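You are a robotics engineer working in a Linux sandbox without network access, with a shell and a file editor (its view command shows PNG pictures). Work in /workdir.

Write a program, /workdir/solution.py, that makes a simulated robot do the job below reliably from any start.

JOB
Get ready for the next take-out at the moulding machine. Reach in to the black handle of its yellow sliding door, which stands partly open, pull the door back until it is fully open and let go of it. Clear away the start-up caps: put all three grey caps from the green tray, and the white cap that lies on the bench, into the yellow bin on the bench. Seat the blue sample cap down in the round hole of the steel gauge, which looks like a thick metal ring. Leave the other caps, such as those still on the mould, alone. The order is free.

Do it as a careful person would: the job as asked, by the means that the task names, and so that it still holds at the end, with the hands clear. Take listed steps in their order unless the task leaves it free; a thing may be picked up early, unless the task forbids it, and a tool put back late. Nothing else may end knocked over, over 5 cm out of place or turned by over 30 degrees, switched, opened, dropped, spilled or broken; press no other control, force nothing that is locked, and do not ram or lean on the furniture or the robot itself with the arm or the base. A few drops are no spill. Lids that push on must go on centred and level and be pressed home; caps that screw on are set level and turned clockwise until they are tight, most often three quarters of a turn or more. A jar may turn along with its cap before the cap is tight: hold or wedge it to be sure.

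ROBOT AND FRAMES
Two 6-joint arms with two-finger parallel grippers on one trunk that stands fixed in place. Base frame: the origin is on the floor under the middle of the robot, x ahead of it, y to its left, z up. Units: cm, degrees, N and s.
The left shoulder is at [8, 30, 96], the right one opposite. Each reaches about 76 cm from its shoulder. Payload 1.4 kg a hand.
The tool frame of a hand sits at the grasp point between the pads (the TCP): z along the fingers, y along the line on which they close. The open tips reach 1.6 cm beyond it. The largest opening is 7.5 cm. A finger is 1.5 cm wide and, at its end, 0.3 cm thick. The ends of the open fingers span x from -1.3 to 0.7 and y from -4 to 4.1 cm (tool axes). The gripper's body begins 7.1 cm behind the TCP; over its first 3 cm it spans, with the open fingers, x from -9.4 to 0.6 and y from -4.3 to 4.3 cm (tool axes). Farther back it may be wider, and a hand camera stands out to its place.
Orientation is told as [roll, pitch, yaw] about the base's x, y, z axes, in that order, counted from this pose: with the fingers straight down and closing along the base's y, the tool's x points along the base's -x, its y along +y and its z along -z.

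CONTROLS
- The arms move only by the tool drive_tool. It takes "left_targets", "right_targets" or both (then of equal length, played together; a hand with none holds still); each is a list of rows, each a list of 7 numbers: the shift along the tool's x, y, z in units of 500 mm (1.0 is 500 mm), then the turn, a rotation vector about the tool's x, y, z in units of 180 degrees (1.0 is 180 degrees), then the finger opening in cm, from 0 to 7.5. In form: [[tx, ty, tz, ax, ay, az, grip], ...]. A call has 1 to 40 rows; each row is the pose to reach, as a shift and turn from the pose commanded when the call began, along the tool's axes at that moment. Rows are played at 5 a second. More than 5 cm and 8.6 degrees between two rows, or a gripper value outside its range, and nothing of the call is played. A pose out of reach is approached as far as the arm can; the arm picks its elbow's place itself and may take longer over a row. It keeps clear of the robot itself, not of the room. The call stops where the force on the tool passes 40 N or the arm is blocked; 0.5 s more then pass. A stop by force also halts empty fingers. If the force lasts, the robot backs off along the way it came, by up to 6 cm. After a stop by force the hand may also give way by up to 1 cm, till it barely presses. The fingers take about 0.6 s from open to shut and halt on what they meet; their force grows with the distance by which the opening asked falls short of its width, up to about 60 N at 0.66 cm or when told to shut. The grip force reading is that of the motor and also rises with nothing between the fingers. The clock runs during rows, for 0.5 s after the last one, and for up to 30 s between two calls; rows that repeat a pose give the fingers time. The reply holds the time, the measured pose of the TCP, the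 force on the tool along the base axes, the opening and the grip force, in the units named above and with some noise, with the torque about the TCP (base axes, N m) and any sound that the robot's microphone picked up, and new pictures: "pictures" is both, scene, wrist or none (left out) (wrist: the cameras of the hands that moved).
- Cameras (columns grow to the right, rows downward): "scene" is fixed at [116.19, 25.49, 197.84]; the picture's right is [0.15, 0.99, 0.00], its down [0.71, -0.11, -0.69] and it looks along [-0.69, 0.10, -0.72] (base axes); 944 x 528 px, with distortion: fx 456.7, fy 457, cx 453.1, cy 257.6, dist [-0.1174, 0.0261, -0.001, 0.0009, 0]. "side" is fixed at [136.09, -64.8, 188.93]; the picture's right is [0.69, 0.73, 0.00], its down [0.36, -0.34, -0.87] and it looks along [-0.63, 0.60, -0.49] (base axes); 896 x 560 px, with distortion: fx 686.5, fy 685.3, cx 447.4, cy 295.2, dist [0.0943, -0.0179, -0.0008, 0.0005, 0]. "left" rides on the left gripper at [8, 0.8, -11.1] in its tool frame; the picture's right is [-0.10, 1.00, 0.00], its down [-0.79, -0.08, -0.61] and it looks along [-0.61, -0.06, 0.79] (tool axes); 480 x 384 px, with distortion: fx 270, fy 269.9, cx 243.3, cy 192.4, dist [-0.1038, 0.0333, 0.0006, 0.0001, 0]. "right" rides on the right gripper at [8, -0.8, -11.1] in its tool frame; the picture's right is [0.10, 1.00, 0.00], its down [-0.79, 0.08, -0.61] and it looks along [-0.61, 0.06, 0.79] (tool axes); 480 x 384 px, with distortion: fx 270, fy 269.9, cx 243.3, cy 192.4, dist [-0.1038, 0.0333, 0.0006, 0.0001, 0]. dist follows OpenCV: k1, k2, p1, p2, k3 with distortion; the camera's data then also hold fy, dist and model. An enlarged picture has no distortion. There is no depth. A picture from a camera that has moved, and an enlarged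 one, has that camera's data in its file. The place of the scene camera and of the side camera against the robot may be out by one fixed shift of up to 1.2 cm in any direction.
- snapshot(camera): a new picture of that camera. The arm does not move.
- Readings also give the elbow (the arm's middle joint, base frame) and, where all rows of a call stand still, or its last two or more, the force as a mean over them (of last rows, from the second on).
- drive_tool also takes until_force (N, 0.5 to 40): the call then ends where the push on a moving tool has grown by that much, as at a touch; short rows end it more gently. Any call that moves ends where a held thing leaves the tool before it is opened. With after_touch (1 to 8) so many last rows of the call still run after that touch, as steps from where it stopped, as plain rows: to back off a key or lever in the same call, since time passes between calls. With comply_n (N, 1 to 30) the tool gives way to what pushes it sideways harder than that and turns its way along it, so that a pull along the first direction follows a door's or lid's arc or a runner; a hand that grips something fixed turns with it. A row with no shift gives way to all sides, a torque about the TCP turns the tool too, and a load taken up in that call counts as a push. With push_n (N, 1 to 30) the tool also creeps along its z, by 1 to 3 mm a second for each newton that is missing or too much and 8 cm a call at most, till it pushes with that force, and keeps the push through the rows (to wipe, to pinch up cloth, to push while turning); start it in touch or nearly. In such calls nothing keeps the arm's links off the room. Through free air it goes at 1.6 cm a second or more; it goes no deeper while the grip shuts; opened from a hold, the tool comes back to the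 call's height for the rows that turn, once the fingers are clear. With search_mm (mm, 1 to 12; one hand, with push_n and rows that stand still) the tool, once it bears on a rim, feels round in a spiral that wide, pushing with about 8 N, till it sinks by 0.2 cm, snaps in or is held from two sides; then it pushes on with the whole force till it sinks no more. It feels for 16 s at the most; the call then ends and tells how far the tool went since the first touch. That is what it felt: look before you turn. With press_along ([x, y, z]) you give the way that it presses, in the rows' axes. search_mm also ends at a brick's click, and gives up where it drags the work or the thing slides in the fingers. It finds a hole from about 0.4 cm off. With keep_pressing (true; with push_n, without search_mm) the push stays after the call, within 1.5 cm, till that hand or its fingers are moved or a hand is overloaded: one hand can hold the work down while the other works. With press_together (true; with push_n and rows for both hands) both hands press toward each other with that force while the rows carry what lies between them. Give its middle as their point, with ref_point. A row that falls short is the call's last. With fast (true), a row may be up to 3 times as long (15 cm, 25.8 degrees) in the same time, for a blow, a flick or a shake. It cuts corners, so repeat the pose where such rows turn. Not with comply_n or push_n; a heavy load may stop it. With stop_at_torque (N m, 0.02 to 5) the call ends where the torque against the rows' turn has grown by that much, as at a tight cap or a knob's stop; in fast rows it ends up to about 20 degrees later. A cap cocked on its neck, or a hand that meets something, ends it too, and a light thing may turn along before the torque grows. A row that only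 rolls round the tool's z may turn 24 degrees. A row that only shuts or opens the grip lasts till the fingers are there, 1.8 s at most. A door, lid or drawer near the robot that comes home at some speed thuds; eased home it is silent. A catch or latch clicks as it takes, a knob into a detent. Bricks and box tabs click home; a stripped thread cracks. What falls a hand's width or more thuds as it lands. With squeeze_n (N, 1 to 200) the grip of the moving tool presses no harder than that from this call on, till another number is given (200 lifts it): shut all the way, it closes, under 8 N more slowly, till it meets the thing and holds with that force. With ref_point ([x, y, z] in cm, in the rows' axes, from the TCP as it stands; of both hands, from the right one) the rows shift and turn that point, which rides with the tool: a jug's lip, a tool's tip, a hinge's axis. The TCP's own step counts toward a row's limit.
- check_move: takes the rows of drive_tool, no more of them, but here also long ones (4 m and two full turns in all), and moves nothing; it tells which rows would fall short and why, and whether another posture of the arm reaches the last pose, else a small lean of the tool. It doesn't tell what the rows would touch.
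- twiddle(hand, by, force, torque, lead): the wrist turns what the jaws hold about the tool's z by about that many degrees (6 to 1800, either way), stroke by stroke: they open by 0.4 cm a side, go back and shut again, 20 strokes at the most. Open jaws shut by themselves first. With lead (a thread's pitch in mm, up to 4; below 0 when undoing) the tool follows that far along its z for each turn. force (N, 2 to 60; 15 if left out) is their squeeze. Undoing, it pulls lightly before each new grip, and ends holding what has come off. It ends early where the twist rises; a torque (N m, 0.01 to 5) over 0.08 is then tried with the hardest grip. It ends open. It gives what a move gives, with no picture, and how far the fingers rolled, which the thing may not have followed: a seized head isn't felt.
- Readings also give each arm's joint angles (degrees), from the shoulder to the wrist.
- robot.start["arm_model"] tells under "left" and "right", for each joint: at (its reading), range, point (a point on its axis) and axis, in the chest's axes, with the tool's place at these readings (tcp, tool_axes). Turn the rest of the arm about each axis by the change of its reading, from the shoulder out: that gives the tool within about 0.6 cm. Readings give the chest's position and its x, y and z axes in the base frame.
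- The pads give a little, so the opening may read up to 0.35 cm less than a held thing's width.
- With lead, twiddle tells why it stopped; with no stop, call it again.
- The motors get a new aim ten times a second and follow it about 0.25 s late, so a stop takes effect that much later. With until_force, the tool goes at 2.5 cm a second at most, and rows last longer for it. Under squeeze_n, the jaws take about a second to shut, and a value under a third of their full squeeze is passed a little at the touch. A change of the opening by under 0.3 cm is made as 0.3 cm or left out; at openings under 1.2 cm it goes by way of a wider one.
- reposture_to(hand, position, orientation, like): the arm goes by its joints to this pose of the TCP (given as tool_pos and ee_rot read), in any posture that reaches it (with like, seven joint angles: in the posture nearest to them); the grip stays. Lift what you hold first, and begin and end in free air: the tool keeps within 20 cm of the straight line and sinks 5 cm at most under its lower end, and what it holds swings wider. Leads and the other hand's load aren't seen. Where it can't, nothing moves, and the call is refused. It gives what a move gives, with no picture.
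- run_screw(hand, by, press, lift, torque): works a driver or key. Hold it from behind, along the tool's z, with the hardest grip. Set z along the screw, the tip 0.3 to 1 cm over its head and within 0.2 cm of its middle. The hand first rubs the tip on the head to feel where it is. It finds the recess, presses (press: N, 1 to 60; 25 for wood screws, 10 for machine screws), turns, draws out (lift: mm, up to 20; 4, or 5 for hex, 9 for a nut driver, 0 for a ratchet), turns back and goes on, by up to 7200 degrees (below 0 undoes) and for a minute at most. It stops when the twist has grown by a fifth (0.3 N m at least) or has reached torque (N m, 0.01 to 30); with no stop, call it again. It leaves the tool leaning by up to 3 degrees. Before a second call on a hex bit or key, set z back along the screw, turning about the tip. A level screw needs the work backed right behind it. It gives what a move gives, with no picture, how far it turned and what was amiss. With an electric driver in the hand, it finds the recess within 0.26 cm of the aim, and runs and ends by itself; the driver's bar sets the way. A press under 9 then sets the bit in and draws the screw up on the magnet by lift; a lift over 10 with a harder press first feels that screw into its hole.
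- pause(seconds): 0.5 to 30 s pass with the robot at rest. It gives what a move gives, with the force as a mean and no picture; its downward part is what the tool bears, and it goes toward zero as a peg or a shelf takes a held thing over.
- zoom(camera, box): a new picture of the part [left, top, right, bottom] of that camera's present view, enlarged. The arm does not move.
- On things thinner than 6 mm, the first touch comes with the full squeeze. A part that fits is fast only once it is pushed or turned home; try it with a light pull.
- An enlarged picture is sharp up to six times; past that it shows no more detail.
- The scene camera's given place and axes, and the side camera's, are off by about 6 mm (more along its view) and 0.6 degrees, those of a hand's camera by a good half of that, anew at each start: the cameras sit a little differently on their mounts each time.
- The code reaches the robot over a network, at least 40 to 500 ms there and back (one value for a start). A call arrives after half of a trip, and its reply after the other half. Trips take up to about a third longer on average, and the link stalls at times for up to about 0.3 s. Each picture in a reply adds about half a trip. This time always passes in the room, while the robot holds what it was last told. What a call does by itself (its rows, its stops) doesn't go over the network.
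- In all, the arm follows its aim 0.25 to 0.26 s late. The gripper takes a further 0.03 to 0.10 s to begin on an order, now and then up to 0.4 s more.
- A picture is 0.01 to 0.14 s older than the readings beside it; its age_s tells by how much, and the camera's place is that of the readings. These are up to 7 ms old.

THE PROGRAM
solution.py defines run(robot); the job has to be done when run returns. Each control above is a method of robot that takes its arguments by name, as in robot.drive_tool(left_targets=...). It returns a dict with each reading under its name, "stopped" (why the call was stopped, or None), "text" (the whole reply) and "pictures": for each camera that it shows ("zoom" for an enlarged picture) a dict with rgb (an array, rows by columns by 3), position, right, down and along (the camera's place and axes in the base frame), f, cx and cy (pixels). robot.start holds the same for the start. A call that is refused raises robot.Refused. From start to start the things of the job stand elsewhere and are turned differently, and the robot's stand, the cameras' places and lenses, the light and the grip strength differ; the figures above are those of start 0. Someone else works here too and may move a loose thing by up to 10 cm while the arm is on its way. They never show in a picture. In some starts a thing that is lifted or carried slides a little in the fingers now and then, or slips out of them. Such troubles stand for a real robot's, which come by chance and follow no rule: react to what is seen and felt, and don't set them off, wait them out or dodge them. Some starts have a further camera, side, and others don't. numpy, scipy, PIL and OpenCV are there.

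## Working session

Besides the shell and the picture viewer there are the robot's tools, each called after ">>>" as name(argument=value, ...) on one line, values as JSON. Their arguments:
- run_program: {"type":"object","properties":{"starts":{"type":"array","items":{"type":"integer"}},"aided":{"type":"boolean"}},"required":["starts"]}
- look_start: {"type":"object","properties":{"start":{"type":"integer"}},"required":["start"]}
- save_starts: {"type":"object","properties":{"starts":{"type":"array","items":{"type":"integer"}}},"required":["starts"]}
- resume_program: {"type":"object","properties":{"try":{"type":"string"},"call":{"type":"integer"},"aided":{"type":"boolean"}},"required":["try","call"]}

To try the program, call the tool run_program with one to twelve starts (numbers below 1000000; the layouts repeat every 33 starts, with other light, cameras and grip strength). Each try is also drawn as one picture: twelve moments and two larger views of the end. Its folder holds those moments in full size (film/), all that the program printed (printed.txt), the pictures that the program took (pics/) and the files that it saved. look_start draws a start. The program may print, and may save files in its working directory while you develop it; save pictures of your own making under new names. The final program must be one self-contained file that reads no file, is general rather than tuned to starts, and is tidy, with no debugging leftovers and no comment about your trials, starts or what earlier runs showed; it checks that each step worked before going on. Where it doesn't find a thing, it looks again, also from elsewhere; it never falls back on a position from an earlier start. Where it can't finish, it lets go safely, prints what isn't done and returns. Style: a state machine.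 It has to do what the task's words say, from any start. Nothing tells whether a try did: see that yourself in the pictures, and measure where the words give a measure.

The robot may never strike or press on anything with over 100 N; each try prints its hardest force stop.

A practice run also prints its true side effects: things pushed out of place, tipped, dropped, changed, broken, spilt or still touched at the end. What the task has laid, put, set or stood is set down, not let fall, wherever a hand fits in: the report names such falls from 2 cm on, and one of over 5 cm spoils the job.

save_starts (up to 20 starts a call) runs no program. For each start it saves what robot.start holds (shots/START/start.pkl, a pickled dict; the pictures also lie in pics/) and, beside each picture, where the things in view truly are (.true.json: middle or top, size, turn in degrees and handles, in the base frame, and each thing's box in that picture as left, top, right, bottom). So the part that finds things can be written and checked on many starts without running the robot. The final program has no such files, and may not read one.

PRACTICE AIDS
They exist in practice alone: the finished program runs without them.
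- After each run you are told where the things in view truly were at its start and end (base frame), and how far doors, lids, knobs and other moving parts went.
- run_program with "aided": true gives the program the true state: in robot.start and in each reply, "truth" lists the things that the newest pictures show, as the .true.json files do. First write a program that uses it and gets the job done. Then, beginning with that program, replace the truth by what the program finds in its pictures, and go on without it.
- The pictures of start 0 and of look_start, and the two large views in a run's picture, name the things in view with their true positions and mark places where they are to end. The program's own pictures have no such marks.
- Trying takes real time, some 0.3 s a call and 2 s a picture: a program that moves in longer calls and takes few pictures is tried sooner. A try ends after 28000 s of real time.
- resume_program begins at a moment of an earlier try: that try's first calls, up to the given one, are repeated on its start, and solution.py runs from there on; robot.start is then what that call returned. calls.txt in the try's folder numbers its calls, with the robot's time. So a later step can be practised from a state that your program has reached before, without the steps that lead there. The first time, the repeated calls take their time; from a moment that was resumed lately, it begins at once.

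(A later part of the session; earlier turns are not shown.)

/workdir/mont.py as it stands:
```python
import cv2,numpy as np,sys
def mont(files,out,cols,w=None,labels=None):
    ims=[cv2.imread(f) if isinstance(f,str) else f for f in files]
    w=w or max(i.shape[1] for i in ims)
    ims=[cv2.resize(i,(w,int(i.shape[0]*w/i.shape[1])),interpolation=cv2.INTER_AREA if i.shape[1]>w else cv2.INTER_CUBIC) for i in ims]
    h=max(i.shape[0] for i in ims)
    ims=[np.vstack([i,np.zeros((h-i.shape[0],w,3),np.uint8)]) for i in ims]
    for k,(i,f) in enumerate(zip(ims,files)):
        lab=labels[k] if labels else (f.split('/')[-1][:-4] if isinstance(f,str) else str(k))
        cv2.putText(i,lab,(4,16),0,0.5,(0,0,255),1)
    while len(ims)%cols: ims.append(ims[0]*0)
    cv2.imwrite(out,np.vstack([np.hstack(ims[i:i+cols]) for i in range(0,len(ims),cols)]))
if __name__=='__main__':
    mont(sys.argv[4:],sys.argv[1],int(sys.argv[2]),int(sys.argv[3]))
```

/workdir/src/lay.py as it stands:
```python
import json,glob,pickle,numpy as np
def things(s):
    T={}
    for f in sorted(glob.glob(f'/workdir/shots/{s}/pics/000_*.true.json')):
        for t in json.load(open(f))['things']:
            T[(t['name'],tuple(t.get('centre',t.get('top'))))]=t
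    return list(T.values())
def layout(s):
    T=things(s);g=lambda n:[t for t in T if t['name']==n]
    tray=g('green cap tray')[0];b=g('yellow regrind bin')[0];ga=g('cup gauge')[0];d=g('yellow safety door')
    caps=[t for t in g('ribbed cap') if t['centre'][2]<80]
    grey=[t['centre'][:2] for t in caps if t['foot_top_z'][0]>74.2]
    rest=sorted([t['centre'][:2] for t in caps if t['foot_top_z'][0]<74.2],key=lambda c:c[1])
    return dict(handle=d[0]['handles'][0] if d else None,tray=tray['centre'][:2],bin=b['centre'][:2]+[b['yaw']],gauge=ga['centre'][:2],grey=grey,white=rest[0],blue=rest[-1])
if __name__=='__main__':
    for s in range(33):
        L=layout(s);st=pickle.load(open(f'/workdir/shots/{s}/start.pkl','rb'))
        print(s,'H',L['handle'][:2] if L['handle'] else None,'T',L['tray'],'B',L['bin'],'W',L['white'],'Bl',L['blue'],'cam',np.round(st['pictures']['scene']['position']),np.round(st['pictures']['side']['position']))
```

```bash
cd /workdir; cat parts/7_job.py
```

```text
# ----------------------------------------------------------------------------- the job

START_UP_CAPS = 4
TASKS = {"caps": "put the three grey caps and the white cap into the bin",
         "sample": "seat the blue cap in the gauge",
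         "door": "pull the door fully open"}
PATIENCE = 12                           # setbacks after which a task is given up
DOOR_LOOKOUTS = (((36, 26, 114), 42, 65), ((30, 28, 116), 65, 70), ((42, 22, 116), 30, 72))


class Setback(Exception):
    """A step did not work out."""


class Job:
    """The state machine.  Each state is a method that returns the next state, or None at the end."""

    def __init__(self, robot):
        self.robot = robot
        self.arms = {side: Arm(robot, side) for side in SIDES}
        self.scene = Scene(robot.start, self.arms)
        self.side, self.task, self.cap, self.grip, self.seat = "right", "door", None, None, None
        self.done, self.setbacks = set(), Counter()
        self.delivered, self.inspections, self.relayed = 0, 0, set()
        self.fumbles, self.door_start = 0, None     # setbacks with the present hold; where the door stood at first

    def run(self):
        state = self.begin
        while state:
            try:
                state = state()
            except (Setback, self.robot.Refused) as trouble:
                print(f"Setback in {state.__name__}: {trouble}")
                self.setbacks.update((self.task, self.cap))
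                self.fumbles += 1
                state = self.recover if self.setbacks[self.task] < 2 * PATIENCE else None
        for task in TASKS:
            if task not in self.done:
                print("Not done:", TASKS[task])

    # ------------------------------------------------------------------------- moving and looking

    @property
    def arm(self):
        return self.arms[self.side]

    @property
    def planner(self):
        return Planner(self.scene, self.side)

    @property
    def hand(self):
        return self.scene.hands[self.side].pose

    @property
    def held(self):
        """The pose of the cap in the hand, if there is one."""
        return self.scene.held.own if self.scene.held else None

    def travel(self, goal, opening=None, skip=()):
        """Take the hand to a pose along a clear way."""
        self.arm.anchor()
        legs = self.planner.route(goal, max(self.arm.gap, opening or 0), self.held, skip)
        if legs is None:
            raise Setback("no clear way")
        for leg in legs if self.scene.held else [None]:
            if not self.arm.follow(legs if leg is None else [leg], grip=opening):
                raise Setback("the arm was stopped on its way")
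            self.check_hold()

    def slide(self, *poses, step=1.0):
        """Take the hand straight from pose to pose, close to things."""
        path = self.planner.line(poses)
        if path is None:
            raise Setback("out of reach")
        if not self.arm.follow([path], step, free=False):
            raise Setback("the arm was stopped close to its goal")

    def settle(self, goal, tolerance, tries=1):
        """Correct the last millimetres to a pose."""
        for _ in range(tries):
            if length(place(goal - self.hand)) > tolerance and (path := self.planner.line([goal])) is not None:
                self.arm.follow([path], 1.0)

    def rise(self, *heights):
        self.slide(*(self.planner.lifted(self.hand, height) for height in heights))

    def park(self):
        if np.abs(self.arm.joints - PARK[self.side]).max() > 5:
            self.travel(self.scene.hands[self.side].pose_at(PARK[self.side]))

    def use(self, side):
        """Work with one arm, the other being out of the way."""
        if side != self.side:
            self.park()
            self.side = side

    def view(self):
        return self.scene.view(self.side, self.robot.snapshot(camera=self.side)["pictures"][self.side])

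    def look(self, focus=None):
        self.scene.observe(self.view(), focus)

    def look_at(self, thing, distance=27.0):
        """Look at a thing from above, and from other sides if it does not show; tells whether it is seen."""
        for aside in (0, 35, -35):
            goal = self.planner.lookout(thing.place + thing.shape.height / 2 * UP, self.arm.gap, self.held, distance, aside)
            if goal is not None:
                self.travel(goal)
                self.look(thing)
                if thing.seen or thing.lost:
                    break
        return thing.seen

    def survey(self):
        """Look at the bench with the fixed cameras."""
        x0, x1, y0, y1 = WORK_AREA
        corners = block((x0, x1), (y0, min(y1, self.scene.door.wall)), (BENCH, BENCH + BIN.height))
        for name, picture in self.robot.start["pictures"].items():
            if name not in SIDES:
                pixels = np.clip(View(picture, self.scene.cameras[name]).project(corners), 0, picture["rgb"].shape[1::-1])
                box = np.r_[pixels.min(0), pixels.max(0)].astype(int).tolist()
                self.scene.observe(self.scene.view(name, self.robot.zoom(camera=name, box=box)["pictures"]["zoom"]))

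    def seek(self, find, name):
        """What find() gives, after looking with the fixed cameras and then all over the bench if it gives nothing."""
        if not find():
            self.park()
            self.survey()
        spots = [np.array([x, y, BENCH]) for y in (52, 32, 12, -6, -24) for x in (38, 62) if y < self.scene.door.wall - 5]
        for spot in spots:
            if find():
                break
            if not self.scene.held:
                self.use("left" if spot[1] > 0 else "right")
            if (goal := self.planner.lookout(spot, self.arm.gap, self.held, 33.0)) is not None:
                self.travel(goal)
                self.look()
        if not find():
            self.setbacks[self.task] += PATIENCE // 3
            raise Setback(f"{name} is not to be seen")
        return find()

    def known(self, kind):
        return self.seek(lambda: self.scene.one(kind), f"the {kind}")

    def check_hold(self):
        """Make sure that a cap in the hand is still there."""
        if self.scene.held and not self.grip.gaps[0] < self.arm.gap < self.grip.gaps[1]:
            self.cap = self.scene.let_go(self.side)
            self.cap.fallen = True
            raise Setback("the cap has slipped from the fingers")

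    def release(self):
        self.check_hold()
        self.arm.open(self.grip.released)
        return self.scene.let_go(self.side)

    # ------------------------------------------------------------------------- states: the whole

    def begin(self):
        for name, picture in sorted(self.robot.start["pictures"].items(), key=lambda item: item[0] in SIDES):
            self.scene.observe(self.scene.view(name, picture))
        return self.find_door

    def find_door(self):
        """The door also tells where the machine is, so it is sought first."""
        self.use("left")
        for at, heading, lean in DOOR_LOOKOUTS:
            self.travel(pose(at, hand_axes(heading, lean)))
            if self.scene.door.observe(self.view()):
                self.door_start = self.door_start or self.scene.door.place[0]
                for thing in self.scene.things:
                    thing.lost |= thing.place[1] > self.scene.door.wall - 2
                return self.choose
        raise Setback("the door is not to be seen")

    def choose(self):
        if not self.scene.door.found:
            return self.find_door if self.setbacks["door"] < 3 else self.finish
        for self.task, state in zip(TASKS, (self.pick_start_up_cap, self.pick_sample, self.grip_handle)):
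            if self.task not in self.done and self.setbacks[self.task] < PATIENCE:
                return state
        self.task = "end"
        return self.inspect if self.setbacks["end"] < 3 else None

    def recover(self):
        """Get clear of whatever the hand is close to, and go on."""
        self.arm.relax()
        if self.task == "door" and self.scene.door.found:
            self.leave_handle()
        elif not self.scene.held and self.arm.grip < PINCHES[0].opening:
            self.arm.open(min(self.arm.gap + 1.5, WIDEST))
        if self.hand[2, 3] < BENCH + BIN.height + 3:
            self.rise(2.0, min(BENCH + BIN.height + 4 - self.hand[2, 3], 11.0) + 1)
        self.check_hold()
        if not self.scene.held:
            return self.choose
        if self.setbacks[self.task] >= PATIENCE or self.fumbles >= 3:
            return self.set_aside if self.fumbles < 7 else self.lower_cap
        return self.deliver if self.task == "caps" else self.offer_sample

    def inspect(self):
        """Make sure that the work on the bench still holds."""
        self.park()
        self.survey()
        self.inspections += 1
        before, gauge, blue = set(self.done), self.scene.one("gauge"), self.scene.one("blue")
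        if gauge and blue and not gauge.holds(blue.place, -3.0):
            self.done.discard("sample")
        if self.scene.most_in_bin < START_UP_CAPS and any(cap.sightings > 1 for cap in self.scene.all("plain")):
            self.done.discard("caps")
            self.delivered = min(self.delivered, START_UP_CAPS - 1)
        return self.choose if self.done != before and self.inspections < 3 else self.finish

    def lower_cap(self):
        """The last resort with a cap in the hand: let it down where the hand is, as far as there is room."""
        points = np.vstack([carry(self.hand @ self.held, CAP_POINTS), carry(self.hand, hand_points(self.grip.released))])
        self.settle(shifted(self.hand, min(self.planner.rise_needed(points[None], 0.5)[0], 0) * UP), 0.3)
        self.release()
        return self.recover

    def finish(self):
        self.park()

    # ------------------------------------------------------------------------- states: taking a cap

    def next_cap(self):
        """The start-up cap to take next: the surest, and of those the one that stands most freely."""
        tray = self.scene.one("tray") or self.scene.one("bin")
        return min(self.scene.all("plain"), default=None,
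                   key=lambda cap: (self.setbacks[cap] // 2, cap.sightings < 2 and not cap.fallen, length(cap.place - tray.place)))

    def pick_start_up_cap(self):
        self.known("bin")
        if self.cap and self.cap.fallen and self.cap.kind == "plain" and not self.cap.lost and not self.cap.seen:
            self.cap.lost = not self.look_at(self.cap, 32.0)
        if max(self.delivered, self.scene.most_in_bin) >= START_UP_CAPS:
            self.done.add("caps")
            return self.choose
        self.cap = self.seek(lambda: self.scene.most_in_bin >= START_UP_CAPS or self.next_cap(), "a start-up cap")
        if self.cap is True:
            self.cap = None
            return self.choose
        options = []
        grips = [CLASP] + PINCHES if self.cap.fallen else PINCHES
        for side in sorted(SIDES, key=lambda side: length(SHOULDER[side] - self.cap.place) - 8 * (side == self.side)):
            planner = Planner(self.scene, side)
            for wish, grip in product(((15.0, 0.3), (38.0, 2.0)), grips):
                cost, heading, lean = planner.grasp(self.cap, grip, *wish)
                if cost < 45 and not (options and min(options)[0] < 7):
                    drop = planner.drop(inverse(grip.pose(np.zeros(3), heading, lean)), grip.released)[0]
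                    blind = 40 * (self.cap.fallen and grip is not CLASP)
                    options.append((cost + min(drop, 55 - lean / 8) + blind, side, grip, (lean, 2.0)))
        if not options:
            self.cap.lost = self.cap.sightings < 2 or not self.look_at(self.cap)
            raise Setback("no grasp for the cap")
        _, side, self.grip, wish = min(options)
        self.use(side)
        self.take(wish)
        return self.deliver

    def seating_side(self):
        gauge = self.known("gauge")
        return min(SIDES, key=lambda side: length(SHOULDER[side] - gauge.place))

    def pick_sample(self):
        side, self.cap = self.seating_side(), self.known("blue")
        if self.scene.sample_rise() < np.inf:
            self.use(side)
            return self.press_sample
        self.grip = HIGH_CLASP._replace(depth=0.45) if self.scene.perched(self.cap.place) else HIGH_CLASP
        wish = (15.0, 0.3, self.scene.one("gauge"))
        if Planner(self.scene, side).grasp(self.cap, self.grip, *wish)[0] > 45 and self.cap.seen:
            return self.free_sample
        self.use(side)
        self.take(wish)
        return self.offer_sample

    def free_sample(self):
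        """Take the blue cap in any way from a place where it cannot be clasped for seating."""
        cost, side, self.grip = min((Planner(self.scene, side).grasp(self.cap, grip)[0], side, grip)
                                    for side in SIDES for grip in [CLASP] + PINCHES)
        if cost > 45:
            self.look_at(self.cap)
            raise Setback("no grasp for the cap")
        self.use(side)
        self.take(())
        return self.set_aside

    def take(self, wish):
        """Grasp the chosen cap, looking again at each step nearer, and lift it."""
        cap, grip, planned = self.cap, self.grip, None
        if not self.look_at(cap):
            cap.lost = True
            raise Setback("the cap is no longer at its place")
        for _ in range(4):
            if planned is not None and length(cap.place - planned) < 1.0:
                break
            planned = cap.place
            cost, heading, lean = self.planner.grasp(cap, grip, *wish)
            if cost > 50:
                raise Setback("no grasp for the cap where it is now")
            self.travel(self.planner.lifted(grip.pose(cap.place, heading, lean), 4.5), grip.opening)
            self.look(cap)
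            if not cap.seen and not self.look_at(cap):
                raise Setback("the cap is no longer at its place")
        goal = grip.pose(cap.place, heading, lean)
        self.slide(self.planner.lifted(goal, 2.5), goal, step=0.7)
        self.settle(goal, 0.15, 2)
        if self.hand[2, 3] - goal[2, 3] > 0.5:
            cap.fallen = True
            raise Setback("the fingers do not get down beside the cap")
        self.arm.shut(grip.squeeze)
        if not grip.gaps[0] < self.arm.gap < grip.gaps[1]:
            raise Setback("the fingers have missed the cap")
        self.scene.take(cap, self.side, grip.aside)
        self.fumbles = 0
        self.rise(2.0, 4.5)
        self.check_hold()

    # ------------------------------------------------------------------------- states: clearing caps away

    def deliver(self):
        box = self.known("bin")
        if self.scene.held not in self.relayed and self.other_arm_is_better():
            return self.set_aside
        if not self.look_at(box, 30.0):
            raise Setback("the bin is no longer at its place")
        for _ in range(3):
            planned, held = box.pose, self.held
            cost, goal = self.planner.drop(held, self.grip.released, 1.0 + 0.35 * self.fumbles)
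            if cost > 150:
                raise Setback("no way into the bin")
            self.travel(self.planner.lifted(goal, SHAFT[-1]))
            self.look(box)
            if box.lost:
                raise Setback("the bin is no longer at its place")
            if length(carry(box.pose, BIN.plan) - carry(planned, BIN.plan)).max() + length(place(self.held - held)) < 0.8:
                break
        goal = box.pose @ inverse(planned) @ goal
        self.slide(*(self.planner.lifted(goal, height) for height in SHAFT[-2:0:-1]), goal)
        fall = (carry(self.hand @ self.held, MIDDLE) - MIDDLE)[0, 2] - BENCH - BIN.floor
        if fall > 4.0 and self.hand[2, 3] - goal[2, 3] > 0.6:
            raise Setback("the hand does not get down into the bin")
        cap = self.release()
        self.scene.leave_in_bin(cap, cap.place)
        self.delivered += 1
        self.rise(*SHAFT[1:])
        self.look()
        return self.choose

    def other_arm_is_better(self):
        """Whether this arm can hardly set a cap down in the bin, while the other one can."""
        own = self.planner.drop(self.held, self.grip.released)[0]
        other = Planner(self.scene, self.planner.other)
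        return own > 45 and any(other.drop(inverse(grip.pose(np.zeros(3), 0, 38)), grip.released)[0] < own - 15
                                for grip in PINCHES)

    def set_aside(self):
        """Stand the cap on the bench, in easy reach of the arm that is to take it next."""
        self.relayed.add(self.scene.held)
        if self.task == "sample":
            taker = self.seating_side() if self.scene.one("gauge") else self.side
        else:
            taker = self.planner.other if self.scene.one("bin") and self.other_arm_is_better() else self.side
        for _ in range(2):
            goal = self.planner.stand(self.held, self.grip.released, SHOULDER[taker], 55.0)
            if goal is None:
                raise Setback("no place to stand the cap")
            self.travel(self.planner.lifted(goal, 6.0))
            self.look()
            if self.planner.room(goal[None], self.grip.released, self.held)[0] > 0.5:
                break
        self.slide(self.planner.lifted(goal, 3.0), goal, step=0.7)
        self.release()
        self.rise(2.5, 5.0)
        return self.choose

    # ------------------------------------------------------------------------- states: the sample cap

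    def seating(self):
        return self.planner.seating(self.held, *self.seat)

    def offer_sample(self):
        """Bring the cap close over the gauge, canted."""
        gauge = self.known("gauge")
        if not self.look_at(gauge, 25.0):
            raise Setback("the gauge is no longer at its place")
        for _ in range(3):
            planned, self.seat = gauge.place, self.planner.seat(self.held)
            if self.seat is None:
                raise Setback("no way into the gauge")
            self.travel(self.planner.lifted(self.seating()[0], 2.5))
            self.look(gauge)
            if not gauge.seen:
                raise Setback("the gauge is no longer at its place")
            if length(gauge.place - planned) < 1.5:
                break
        return self.insert_sample

    def insert_sample(self):
        gauge = self.scene.one("gauge")
        self.slide(self.seating()[0], step=0.5)
        self.check_hold()
        self.look(gauge)
        if not (gauge.seen and self.scene.held.seen):
            raise Setback("the cap and the gauge are not both to be seen")
        stages = self.seating()
        if length(place(stages[0] - self.hand)) > 1.0:
            raise Setback("the cap is not over the hole")
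        self.slide(stages[1], step=0.3)
        self.settle(stages[1], 0.15)
        self.slide(*stages[2:], step=0.25)
        self.check_hold()
        gauge.loosen((1.0, 1.0, 0))
        self.look(gauge)
        if carry(self.hand @ self.held, CAP.plan)[:, 2].max() > gauge.place[2] + GAUGE.height - 0.3:
            raise Setback("the cap does not go into the hole")
        self.release()
        self.arm.relax()
        self.rise(2.0, 5.0)
        return self.check_sample

    def check_sample(self):
        """Measure from close by, and from other sides if need be, that the cap stands on the floor of the hole."""
        gauge = self.known("gauge")
        self.look(gauge)
        for aside in (0, 30, -30):
            if (goal := self.planner.lookout(gauge.place + UP, self.arm.gap, None, 20.0, aside)) is not None:
                self.travel(goal)
                self.scene.put(self.cap, self.cap.pose, 1.0)
                self.look(gauge)
                if gauge.seen and self.cap.seen and self.scene.sample_rise() < 0.4:
                    self.done.add("sample")
                    return self.choose
        raise Setback("the cap is not seated")

    def press_sample(self):
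        """Push a cap that is in the hole down onto its floor with the shut fingers."""
        goal = self.planner.press(self.cap)
        self.travel(self.planner.lifted(goal, 6.0), 0.0)
        self.look(self.cap)
        if self.scene.sample_rise() < np.inf:
            goal = self.planner.press(self.cap)
            self.slide(self.planner.lifted(goal, 3.5), shifted(goal, -2.0 * UP), step=0.5)
            self.scene.put(self.cap, self.cap.pose, 1.0)
            self.arm.relax()
            self.rise(3.0, 7.0)
        self.arm.open(WIDEST)
        return self.check_sample

    # ------------------------------------------------------------------------- states: the door

    def grip_handle(self):
        self.use("left")
        door, goal = self.scene.door, self.planner.pull()
        if goal is None:
            raise Setback("the arm cannot follow the door")
        on_door = inverse(door.pose) @ goal
        for back in (17.0, 8.0):
            self.travel(pose(door.place) @ on_door @ pose((0, 0, -back)), HANDLE_OPENING)
            if not door.observe(self.view()):
                door.found = False
                raise Setback("the handle is not to be seen")
        goal = pose(door.place) @ on_door
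        self.slide(goal @ pose((0, 0, -4.0)), goal)
        self.settle(goal, 0.25)
        self.arm.shut(40.0)
        if not 2.4 < self.arm.gap < 3.9:
            raise Setback("the fingers have missed the handle")
        return self.pull_door

    def pull_door(self):
        """Pull in short steps until the hand no longer follows and the force has risen well over the door's drag."""
        arm, door = self.arm, self.scene.door
        start, handle, drag, stalls = arm.pose[0, 3], door.place, [20.0], 1
        while True:
            before, step = arm.pose[0, 3], 0.45 if stalls else 0.9
            free = arm.drive([shifted(arm.aim, (-step * share, 0, 0)) for share in (0.5, 1.0)])
            door.reset(pose(handle + (arm.pose[0, 3] - start, 0, 0)), 1.0)
            stalls = stalls + 1 if before - arm.pose[0, 3] < 0.7 * step else 0
            if not 2.4 < arm.gap < 3.9:
                raise Setback("the handle has slipped from the fingers")
            if not free or stalls and arm.force[0] > np.median(drag) + (11 if stalls > 1 else 17):
                break
            if joint_room(solve_arm(self.side, arm.aim)) < -1:
                raise Setback("the arm cannot follow the door any further")
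            drag += [] if stalls else [arm.force[0]]
        arm.relax()
        stop = self.hand[0, 3]
        self.leave_handle()
        if not door.observe(self.view()) or door.place[0] > stop + 1.5:
            raise Setback("the door has not stayed at its stop")
        if stop > self.door_start - 8:
            raise Setback("the door does not move")
        self.done.add("door")
        return self.choose

    def leave_handle(self):
        if length(place(self.hand)[:2] - self.scene.door.place[:2]) < 5:
            self.arm.open(HANDLE_OPENING)
            self.slide(self.planner.retreat())


def run(robot):
    Job(robot).run()
```

```bash
cd /workdir; cat tr.sh; cat src/off.py; cat src/rec.py; ls runs | tail -15; grep -n "Setback" runs/018_start9/printed.txt | head -40
```

```text
#!/bin/bash
# tr.sh run from to : compact trace
awk -v a=${2:-0} -v b=${3:-9999} '$1>=a && $1<=b' /workdir/runs/$1/trace.txt | sed -E 's/ (tra|bin|gau|blu|pla)\([-0-9.]+,[-0-9.]+\)/ \1/g; s/ +/ /g; s/\| lost \[\]//' | cut -c1-${4:-190}
import sys,pickle,time,types; sys.path.insert(0,'/workdir/src')
import numpy as np,cv2,main
from main import *
from lay import layout
from mont import mont
from rec import draw,angles
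np.set_printoptions(precision=2,suppress=True,linewidth=170,sign=' ')
def arms_of(st): return {h:Arm(types.SimpleNamespace(start=st),h) for h in SIDES}
def errors(sc,L):
    true={'tray':[L['tray']],'bin':[L['bin'][:2]],'gauge':[L['gauge']],'blue':[L['blue']],'plain':L['grey']+[L['white']]}
    out=[];E=[]
    for k,P in true.items():
        got=[t.place[:2] for t in sc.all(k)]
        for p in P:
            e=min([g-p for g in got],key=np.linalg.norm,default=np.array([99,99.]))
            if length(e)>3.5: out.append('MISS '+k)
            else:E.append(e)
        out+=['FALSE %s %s'%(k,g) for g in got if min(length(g-np.array(P)))>3.5]
    E=np.array(E) if E else np.zeros((1,2))
    return out,E.mean(0),length(E-E.mean(0)).max()
def load(run): return pickle.load(open(f'/workdir/runs/{run}/log.pkl','rb'))
def start(s): return pickle.load(open(f'/workdir/shots/{s}/start.pkl','rb'))
def true_scene(s):
    st=start(s);arms=arms_of(st);sc=Scene(st,arms);L=layout(s)
    for h in SIDES: arms[h].joints=PARK[h];arms[h].pose=tool_pose(h,PARK[h])
    sc.door.reset(pose(L['handle']))
    sc.add('tray',pose((*L['tray'],74)));sc.add('bin',pose((*L['bin'][:2],74),spin(2,L['bin'][2])));sc.add('gauge',pose((*L['gauge'],74)))
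    sc.add('blue',pose((*L['blue'],74)))
    for c in L['grey']+[L['white']]: sc.add('plain',pose((*c,74)))
    for t in sc.things:t.sightings=3
    return sc
def replay(run,upto=9999,each=None):
    """feeds the pictures of a recorded run to a new scene; each(n,cam,view,sc,reply) after every look"""
    log=load(run);st=log[0][2];arms=arms_of(st);sc=Scene(st,arms)
    for cam,p in sorted(st['pictures'].items(),key=lambda i:i[0] in SIDES):
        v=sc.view(cam,p);sc.observe(v)
    hs=None
    for n,(name,kw,r) in enumerate(log):
        if n==0: continue
        if n>upto: break
        h=next((s for s in SIDES if s+'_targets' in kw),kw.get('hand'))
        if h and 'left_tool_pos' in r:
            arms[h].read(r);g=arms[h].gap;H=sc.hands[h].pose
            if name=='drive_tool':
                cmd=kw[h+'_targets'][-1][6]
                if sc.held and h==hs and cmd>0:
                    c=sc.let_go(h);b=sc.one('bin')
                    if b and b.holds(c.place) and c.kind=='plain': sc.leave_in_bin(c,c.place)
                elif 'squeeze_n' in kw and H[2,3]<85 and (.1<g<1.4 or 4.8<g<6.2) and not sc.held:
                    c=min([t for t in sc.things if t.shape is CAP and t.kind!='binned'],key=lambda t:length(t.place-place(H))+9*t.lost)
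                    a=carry(inverse(H),c.place[None])[0,1];sc.take(c,h,0 if g>3 else 2.75*np.sign(a));hs=h
        for cam,p in r.get('pictures',{}).items():
            cam=kw['camera'] if cam=='zoom' else cam
            if n==upto: return sc,cam,p,r
            v=sc.view(cam,p)
            if cam in SIDES and sc.hands[cam].pose[2,3]>108 and sc.hands[cam].pose[2,2]>-.55:
                if sc.door.observe(v):
                    for t in sc.things:t.lost|=t.place[1]>sc.door.wall-2
            else:
                sc.observe(v)
                if each: each(n,cam,v,sc,r)
    return sc
NAMES={'tray':'green cap tray','bin':'yellow regrind bin','gauge':'cup gauge'}
def true_of(t,truth): return min([x for x in truth if x['name']==NAMES.get(t.kind,'ribbed cap')],key=lambda x:length(np.array(x['centre'])-t.place),default=None)
import pickle,time,numpy as np,cv2,main
from main import *
class Rec:
    """development wrapper that records every call"""
    def __init__(s,robot): s.robot=robot;s.start=robot.start;s.Refused=robot.Refused;s.log=[('start',{},robot.start)];s.n=0;s.truth={};s.keep(robot.start);s.f=open('trace.txt','w');s.t=0
    def keep(s,r):
        if r.get('truth'): s.truth=r['truth']
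    def __getattr__(s,name):
        def call(**kw):
            s.n+=1;r=getattr(s.robot,name)(**kw);s.log.append((name,kw,r));s.keep(r);s.t=r.get('time',s.t)
            if r.get('stopped') or 'push_n' in kw: s.say('   !',r.get('stopped'),r['text'][:r['text'].find('time')][:300].replace('\n',' '))
            return r
        return call
    def say(s,*a): print('%3d %5.0f'%(s.n,s.t),*a,file=s.f,flush=True)
    def save(s): pickle.dump(s.log,open('log.pkl','wb'))
def draw(view,sc,k=1):
    im=cv2.resize((view.image*(0.6+0.4*view.free[...,None])).astype(np.uint8)[...,::-1],None,fx=k,fy=k,interpolation=cv2.INTER_CUBIC)
    for t in sc.things+([sc.held] if sc.held else []):
        ok=visible_edges(view,t,sc.standing()) if t is not sc.held else t.shape.kinds==RIM
        col=(255,0,255) if t.lost else (0,0,255) if t.seen else (0,200,255)
        if ok.any():
          for u in (view.project(carry(t.pose,t.shape.points[ok]))+.5)*k-.5: cv2.circle(im,tuple((u*8).astype(int).tolist()),8,col,-1,cv2.LINE_AA,3)
    return im
def angles(T):
    R=axes(T);return np.round([np.degrees(np.arctan2(-R[0,1],R[1,1])),np.degrees(np.arctan2(-R[2,0],-R[2,2])),np.degrees(np.arcsin(R[2,1]))]).astype(int).tolist()
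def traced(robot,Base=None):
    import os;os.makedirs('ov',exist_ok=True)
    np.set_printoptions(precision=2,suppress=True,linewidth=200)
    rec=Rec(robot);job=(Base or Job)(rec);sc=job.scene;O=sc.observe
    def observe(view,focus=None):
        t=time.process_time();O(view,focus);cv2.imwrite('ov/%03d%s.jpg'%(rec.n,'' if rec.n else '_%d'%len(os.listdir('ov'))),draw(view,sc))
        tr=[np.array(x['centre']) for x in rec.truth if x['name'] in('ribbed cap','cup gauge','green cap tray','yellow regrind bin')]
        def d(th):
            e=min([(th.place-c)[:2] for c in tr],key=length,default=None)
            return '%s%s(%.1f,%.1f)'%(th.kind[:3],'*' if th is focus else '',*th.place[:2])+('' if e is None or th is not focus else 'err(%.2f,%.2f)'%tuple(e))
        rec.say('   look',' '.join(d(th) for th in sc.things if th.seen),'| lost',[th.kind for th in sc.things if th.lost],'inbin',sc.most_in_bin,
            *(['held',sc.held.seen,np.round(carry(sc.held.own,MIDDLE)[0],2),'tilt %.0f'%tilt(sc.held.pose)] if sc.held else []))
        ga,bl=sc.one('gauge'),sc.held if sc.held and sc.held.kind=='blue' else sc.one('blue')
        if ga and bl and length(ga.place-bl.place)<8:
            tg=[x for x in rec.truth if x['name']=='cup gauge'];tb=[x for x in rec.truth if x['name']=='ribbed cap']
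            tb=min(tb,key=lambda x:length(np.array(x['centre'])-bl.place),default=None)
            rec.say('      blue-gauge',carry(bl.pose,MIDDLE)[0]-ga.place-(0,0,1.7),'tilt %.1f'%tilt(bl.pose),'true',np.array(tb['centre'])-tg[0]['centre']-(0,0,.7) if tg and tb else None,tb and tb.get('tilt'),'gauge',tg[0]['centre'] if tg else None,'F',job.arm.force)
    sc.observe=observe
    def wrap(name):
        f=getattr(job,name)
        def g(*a,**k):
            if name not in('release','take'):rec.say(name,job.side)
            else: rec.say('  ',name,job.side,place(job.hand),angles(job.hand),'gap',job.arm.gap,*([ 'cap z %.2f tilt %.0f'%(carry(job.hand@job.held,MIDDLE)[0,2],tilt(job.hand@job.held))] if sc.held else []))
            try: return f(*a,**k)
            except (Setback,robot.Refused) as e:
                if name not in('release','take'):rec.say('SETBACK',e,place(job.hand),'gap',job.arm.gap)
                raise
        g.__name__=name;setattr(job,name,g)
    for n in 'find_door recover inspect finish pick_start_up_cap pick_sample deliver set_aside lower_cap offer_sample insert_sample check_sample press_sample grip_handle pull_door release'.split():
        if hasattr(job,n):wrap(n)
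    t=time.time()
    try: job.run()
    finally: rec.say('end, real %.0f s cpu %.0f'%(time.time()-t,time.process_time()));rec.save()
017_start19
017_start22
017_start25
017_start28
017_start9
018_start1
018_start12
018_start19
018_start2
018_start22
018_start25
018_start28
018_start29
018_start4
018_start9
1:Setback in deliver: the hand does not get down into the bin
2:Setback in deliver: the hand does not get down into the bin
3:Setback in deliver: the hand does not get down into the bin
4:Setback in deliver: the hand does not get down into the bin
5:Setback in deliver: the hand does not get down into the bin
6:Setback in insert_sample: the cap does not go into the hole
7:Setback in grip_handle: the fingers have missed the handle
8:Setback in grip_handle: the fingers have missed the handle
9:Setback in grip_handle: the fingers have missed the handle
10:Setback in grip_handle: the fingers have missed the handle
11:Setback in grip_handle: the fingers have missed the handle
12:Setback in grip_handle: the fingers have missed the handle
13:Setback in grip_handle: the fingers have missed the handle
14:Setback in grip_handle: the fingers have missed the handle
15:Setback in grip_handle: the fingers have missed the handle
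16:Setback in grip_handle: the fingers have missed the handle
17:Setback in grip_handle: the fingers have missed the handle
18:Setback in grip_handle: the fingers have missed the handle
```

```bash
cd /workdir; grep -n "grip_handle" runs/018_start9/trace.txt | head; wc -l runs/018_start9/trace.txt; cat /tmp/r7.py; cat /tmp/r6.py
```

```text
110:183   476 grip_handle left
113:192   497 grip_handle left
116:201   514 grip_handle left
119:210   531 grip_handle left
122:219   547 grip_handle left
125:228   564 grip_handle left
128:237   580 grip_handle left
131:246   597 grip_handle left
134:255   613 grip_handle left
137:264   630 grip_handle left
152 runs/018_start9/trace.txt
import sys;sys.path.insert(0,'/workdir/src')
from off import *
O=main.Door.observe;F=[]
def obs(s,v):
    r=O(s,v);im=cv2.resize((v.image*(0.6+0.4*v.free[...,None])).astype(np.uint8)[...,::-1],None,fx=2,fy=2,interpolation=cv2.INTER_CUBIC)
    for at,col in((s.place,(0,0,255)),(np.array(layout(int(run.split('start')[1]))['handle']),(255,0,0))):
        for u in v.project(at+s.outline(place(v.camera.pose)-at).points)*2+.5: cv2.circle(im,tuple(u.astype(int).tolist()),2,col,-1)
    F.append('/tmp/d_%d.png'%len(F));cv2.imwrite(F[-1],im);return r
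main.Door.observe=obs
run=sys.argv[1];replay(run,int(sys.argv[2]))
import os;os.system('python3 mont.py /tmp/a.png 2 720 '+' '.join(F[:4]))
import sys;sys.path.insert(0,'/workdir/src')
from off import *
O=main.Door.observe;cur={}
def obs(s,v):
    r=O(s,v);cur['v']=v;H=v.camera.parent;print('  ',r,s.place,'true',layout(int(run.split('start')[1]))['handle'],'in hand',carry(inverse(H.pose),s.place[None])[0],angles(H.pose));return r
main.Door.observe=obs
for run in sys.argv[1:]: print(run);replay(run)
```

```bash
cd /workdir; export OMP_NUM_THREADS=1 OPENBLAS_NUM_THREADS=1; ./tr.sh 018_start9 0 230 220; cat /tmp/d2.py; python3 /tmp/r6.py 018_start9 | head -12
```

```text
 0 0 look tra bin gau pla pla pla pla  inbin 0
 0 0 look tra bin gau pla pla pla pla  inbin 0
 0 0 look tra pla pla pla  inbin 0
 0 0 look tra bin  inbin 0
 0 0 find_door right
 5 20 pick_start_up_cap left
 7 26 look tra bin gau pla pla*(66.2,12.8)err(-0.51,0.01) pla  inbin 0
 9 30 look tra bin gau pla pla | lost ['plain'] inbin 0
 11 33 look tra bin gau pla pla*(68.2,5.8)err(-0.41,-0.04) pla  inbin 0
 13 38 look tra pla pla*(68.3,5.7)err(-0.34,-0.12)  inbin 0
 16 46 deliver left
 16 46 set_aside left
 19 53 look tra bin pla  inbin 0 held True [0.17 2.71 0.98] tilt 2
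 20 57 release left [ 55.49 -10.29 76.06] [-44, 44, 0] gap 0.5 cap z 75.25 tilt 1
 22 61 pick_start_up_cap left
 25 82 look tra gau pla*(60.1,6.1)err(-0.34,0.08) pla pla  inbin 0
 27 86 look tra gau pla*(60.2,6.2)err(-0.25,0.16) pla  inbin 0
 30 94 deliver right
 32 99 look tra bin*(75.9,-20.4)err(-0.42,0.38)  inbin 0 held True [0.18 2.71 1.13] tilt 4
 34 104 look tra bin*(76.1,-20.4)err(-0.16,0.38)  inbin 0 held True [0.22 2.7 1.07] tilt 26
 35 110 release right [ 74.29 -20.16 79.82] [30, 43, -23] gap 0.46 cap z 77.89 tilt 23
 38 116 look bin  inbin 1
 38 116 pick_start_up_cap right
 40 126 look tra gau pla*(59.9,12.5)err(-0.29,0.00)  inbin 1
 42 130 look tra gau pla*(60.0,12.6)err(-0.18,0.10)  inbin 1
 47 140 deliver right
 49 146 look tra bin*(75.8,-20.8)err(-0.31,0.05)  inbin 1 held True [0.25 2.74 0.99] tilt 14
 51 151 look tra bin*(76.0,-20.6)err(-0.06,0.24) gau  inbin 1 held True [0.2 2.73 0.88] tilt 16
 52 157 release right [ 74.24 -18.3 79.77] [36, 48, -15] gap 0.62 cap z 78.36 tilt 14
 55 162 look tra bin gau  inbin 1
 55 162 pick_start_up_cap right
 57 173 look tra bin gau pla pla*(57.6,-8.4)err(-0.14,0.29)  inbin 1
 59 177 look tra pla*(57.5,-8.5)err(-0.18,0.24)  inbin 1
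 64 188 deliver right
 68 194 look tra bin*(75.8,-20.7)err(-0.31,0.11)  inbin 1 held True [ 0.33 -2.67 1.73] tilt 17
 70 200 look bin*(75.9,-20.5)err(-0.17,0.30)  inbin 1 held True [ 0.26 -2.68 1.85] tilt 44
 71 205 release right [ 73.88 -16.32 82.42] [-50, 35, 33] gap 0.25 cap z 79.58 tilt 35
 74 212 look bin  inbin 1
 74 212 pick_start_up_cap right
 76 224 look tra gau pla*(57.4,-22.5)err(0.04,0.11)  inbin 1
 78 228 look tra pla*(57.3,-22.6)err(-0.10,-0.04)  inbin 1
 83 238 deliver right
 86 243 look tra bin*(75.8,-20.7)err(-0.30,0.13)  inbin 1 held True [0.49 2.72 1.25] tilt 2
 88 249 look tra bin*(76.0,-20.7)err(-0.07,0.09)  inbin 1 held True [0.46 2.71 1.39] tilt 19
 89 254 SETBACK the hand does not get down into the bin [ 74.08 -19.13 82.86] gap 0.34
 89 254 recover right
 91 259 deliver right
 93 262 look tra bin*(75.8,-20.4)err(-0.34,0.42)  inbin 1 held True [0.44 2.64 1.4 ] tilt 0
 95 268 look tra bin*(76.0,-20.5)err(-0.13,0.28)  inbin 1 held True [0.47 2.66 1.3 ] tilt 24
 96 273 SETBACK the hand does not get down into the bin [ 74.31 -19.36 82.82] gap 0.34
 96 273 recover right
 98 278 deliver right
100 282 look tra bin*(75.8,-20.4)err(-0.35,0.41)  inbin 2 held True [0.46 2.62 1.38] tilt 0
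102 287 look bin*(76.0,-20.8)err(-0.07,-0.01)  inbin 2 held True [0.5 2.65 1.26] tilt 25
103 292 SETBACK the hand does not get down into the bin [ 75.06 -19.59 83.42] gap 0.34
103 292 recover right
105 297 set_aside right
109 305 look tra bin  inbin 2 held True [0.46 2.62 1.43] tilt 1
110 309 release right [ 62.47 -11.32 76.87] [3, 36, 1] gap 0.34 cap z 75.49 tilt 1
112 313 pick_start_up_cap right
114 321 look tra bin gau pla*(63.0,-8.7)err(0.05,0.23)  inbin 2
116 325 look tra bin pla*(62.9,-8.7)err(-0.04,0.21)  inbin 2
119 333 deliver right
123 339 look tra bin*(75.8,-20.8)err(-0.30,0.01)  inbin 2 held True [0.45 2.67 1.15] tilt 3
125 344 look tra bin*(76.1,-20.7)err(-0.03,0.11)  inbin 2 held True [0.43 2.68 1.15] tilt 18
126 349 SETBACK the hand does not get down into the bin [ 74.02 -18.44 81.8 ] gap 0.36
126 349 recover right
128 354 deliver right
130 357 look tra bin*(75.8,-20.4)err(-0.34,0.41)  inbin 2 held True [0.5 2.63 1.05] tilt 2
132 362 look tra bin*(76.1,-20.7)err(-0.04,0.11)  inbin 2 held True [0.47 2.64 1.09] tilt 19
133 368 SETBACK the hand does not get down into the bin [ 74.6 -18.91 81.73] gap 0.36
133 368 recover right
135 372 deliver right
137 375 look tra bin*(75.8,-20.3)err(-0.32,0.46)  inbin 2 held True [0.5 2.61 1.09] tilt 2
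139 380 look bin*(76.0,-20.5)err(-0.13,0.26)  inbin 2 held True [0.46 2.62 1.1 ] tilt 23
140 385 release right [ 74.23 -19.81 81.25] [28, 47, -11] gap 0.36 cap z 79.65 tilt 15
143 391 look bin  inbin 2
143 391 pick_start_up_cap right
143 391 pick_sample right
145 399 look tra bin gau blu  inbin 2
146 399 look tra bin gau blu  inbin 3
148 406 look tra gau blu*(54.5,36.2)err(-0.15,-0.04)  inbin 3
150 414 look blu*(54.5,35.9)err(-0.19,-0.29)  inbin 3
155 424 offer_sample left
157 428 look tra gau*(72.1,26.0)err(-0.08,0.01)  inbin 3 held True [0.91 0.02 1.67] tilt 10
159 432 look tra gau*(72.1,26.0)err(-0.07,-0.01)  inbin 3 held True [0.89 0.03 1.7 ] tilt 17
159 432 blue-gauge [0.25 0.17 6.14] tilt 17.3 true [0.4 0.2 6.1] 18 gauge [72.2, 26.0, 75.0] F [0.2 1.3 1.7]
159 432 insert_sample left
161 436 look tra gau*(72.1,26.0)err(-0.08,-0.03)  inbin 3 held True [0.92 0.03 1.67] tilt 18
161 436 blue-gauge [-0.08 0.37 3.07] tilt 18.1 true [0.1 0.3 3. ] 18 gauge [72.2, 26.0, 75.0] F [-7.8 2. 1.8]
165 444 look tra gau*(72.2,26.0)err(-0.02,-0.04)  inbin 3 held True [0.92 0.03 1.67] tilt 0
165 444 blue-gauge [0.02 0.1 1.61] tilt 0.3 true [0.2 0. 1.6] 1 gauge [72.2, 26.0, 75.0] F [-10.7 1. 5.1]
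165 444 SETBACK the cap does not go into the hole [71.68 26.12 79.13] gap 5.62
165 444 recover left
167 450 offer_sample left
169 452 look tra gau*(72.2,26.0)err(-0.04,0.01)  inbin 3 held True [0.91 0.04 1.67] tilt 10
171 455 look tra gau*(72.2,26.0)err(-0.03,-0.02)  inbin 3 held True [0.9 0.04 1.69] tilt 17
171 455 blue-gauge [0.04 0.23 5.87] tilt 17.1 true [0.2 0.2 5.8] 18 gauge [72.2, 26.0, 75.0] F [-6.8 1.8 0.5]
171 455 insert_sample left
173 458 look tra gau*(72.2,26.0)err(-0.02,-0.04)  inbin 3 held True [0.91 0.02 1.7 ] tilt 18
173 458 blue-gauge [0.05 0.24 3.37] tilt 18.2 true [0.2 0.2 3.3] 19 gauge [72.2, 26.0, 75.0] F [-1.5 0.2 1. ]
177 467 look tra gau*(72.1,26.0)err(-0.06,0.04)  inbin 3 held True [0.9 0.03 1.69] tilt 1
177 467 blue-gauge [-0.11 -0.01 0.24] tilt 0.7 true [0. 0. 0.2] 1 gauge [72.2, 26.0, 75.0] F [-9.9 0.9 1.2]
177 467 release left [71.5 26.08 77.76] [-12, 44, 1] gap 5.62 cap z 75.93 tilt 1
180 474 check_sample left
181 474 look tra gau*(72.2,26.0)err(-0.03,0.00) blu  inbin 3
181 474 blue-gauge [-0.03 0.02 0.1 ] tilt 0.2 true [0.1 0. 0.1] 0 gauge [72.2, 26.0, 75.0] F [ 8.8 -0.9 -1.4]
183 476 look tra gau*(72.1,26.0)err(-0.07,0.04) blu  inbin 3
183 476 blue-gauge [ 0.08 -0.03 0.07] tilt 1.6 true [0.1 0. 0.1] 0 gauge [72.2, 26.0, 75.0] F [ 8.1 0. -1.8]
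183 476 grip_handle left
189 491 SETBACK the fingers have missed the handle [ 74.42 40.37 120.3 ] gap 2.3
189 491 recover left
192 497 grip_handle left
198 508 SETBACK the fingers have missed the handle [ 74.44 40.4 120.16] gap 2.29
198 508 recover left
201 514 grip_handle left
207 525 SETBACK the fingers have missed the handle [ 74.35 40.3 120.36] gap 2.32
207 525 recover left
210 531 grip_handle left
216 542 SETBACK the fingers have missed the handle [ 74.36 40.31 121.25] gap 2.3
216 542 recover left
219 547 grip_handle left
225 558 SETBACK the fingers have missed the handle [ 74.42 40.29 120.96] gap 2.3
225 558 recover left
228 564 grip_handle left
# run a b hand : commanded and reached poses
import sys;sys.path.insert(0,'/workdir/src')
from off import *
log=load(sys.argv[1]);a,b,h=int(sys.argv[2]),int(sys.argv[3]),sys.argv[4];arm=arms_of(log[0][2])[h];aim=arm.pose
for n,(name,kw,r) in enumerate(log):
    if n==0 or n>b: continue
    rows=kw.get(h+'_targets')
    if rows or kw.get('hand')==h:
        before=arm.pose;arm.read(r)
        aim=aim@pose(np.array(rows[-1][:3])*50,turn(np.array(rows[-1][3:6])*np.pi)) if rows else before
        if n>=a: print(n,len(rows or []),'aim',place(aim),angles(aim),solve_arm(h,aim).round(1),'got',place(arm.pose),arm.joints.round(1),'F',arm.force,'gap',arm.gap,r['text'][:r['text'].find('time')].strip()[:150])
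        if r['stopped']: aim=arm.pose
018_start9
   True [  73.99   40.15  121.93] true [74.2, 40.3, 122.2] in hand [-22.84 -14.79  30.92] [42, 65, 0]
   True [  73.86   40.02  122.05] true [74.2, 40.3, 122.2] in hand [-0.63  0.35 16.28] [18, 104, 0]
   True [  73.86   40.05  121.5 ] true [74.2, 40.3, 122.2] in hand [-0.82 -0.08  7.58] [18, 103, 0]
   True [  73.86   39.64  121.93] true [74.2, 40.3, 122.2] in hand [-1.03 -0.38 16.54] [18, 101, 0]
   True [  73.89   40.1   121.53] true [74.2, 40.3, 122.2] in hand [-0.9   0.52  7.75] [18, 101, 0]
   True [  73.86   39.71  121.92] true [74.2, 40.3, 122.2] in hand [-1.35 -0.31 16.68] [18, 101, 0]
   True [  73.89   40.01  121.55] true [74.2, 40.3, 122.2] in hand [-1.03  0.34  7.88] [18, 101, 0]
   True [  73.92   39.74  121.96] true [74.2, 40.3, 122.2] in hand [-1.03 -0.17 16.6 ] [18, 102, 0]
   True [  73.91   40.08  122.12] true [74.2, 40.3, 122.2] in hand [-1.09  0.39  7.76] [18, 102, 0]
   True [  73.92   39.82  122.17] true [74.2, 40.3, 122.2] in hand [-1.05 -0.24 16.69] [18, 101, 0]
   True [  73.92   39.95  121.71] true [74.2, 40.3, 122.2] in hand [-0.98  0.22  7.67] [18, 101, 0]
```

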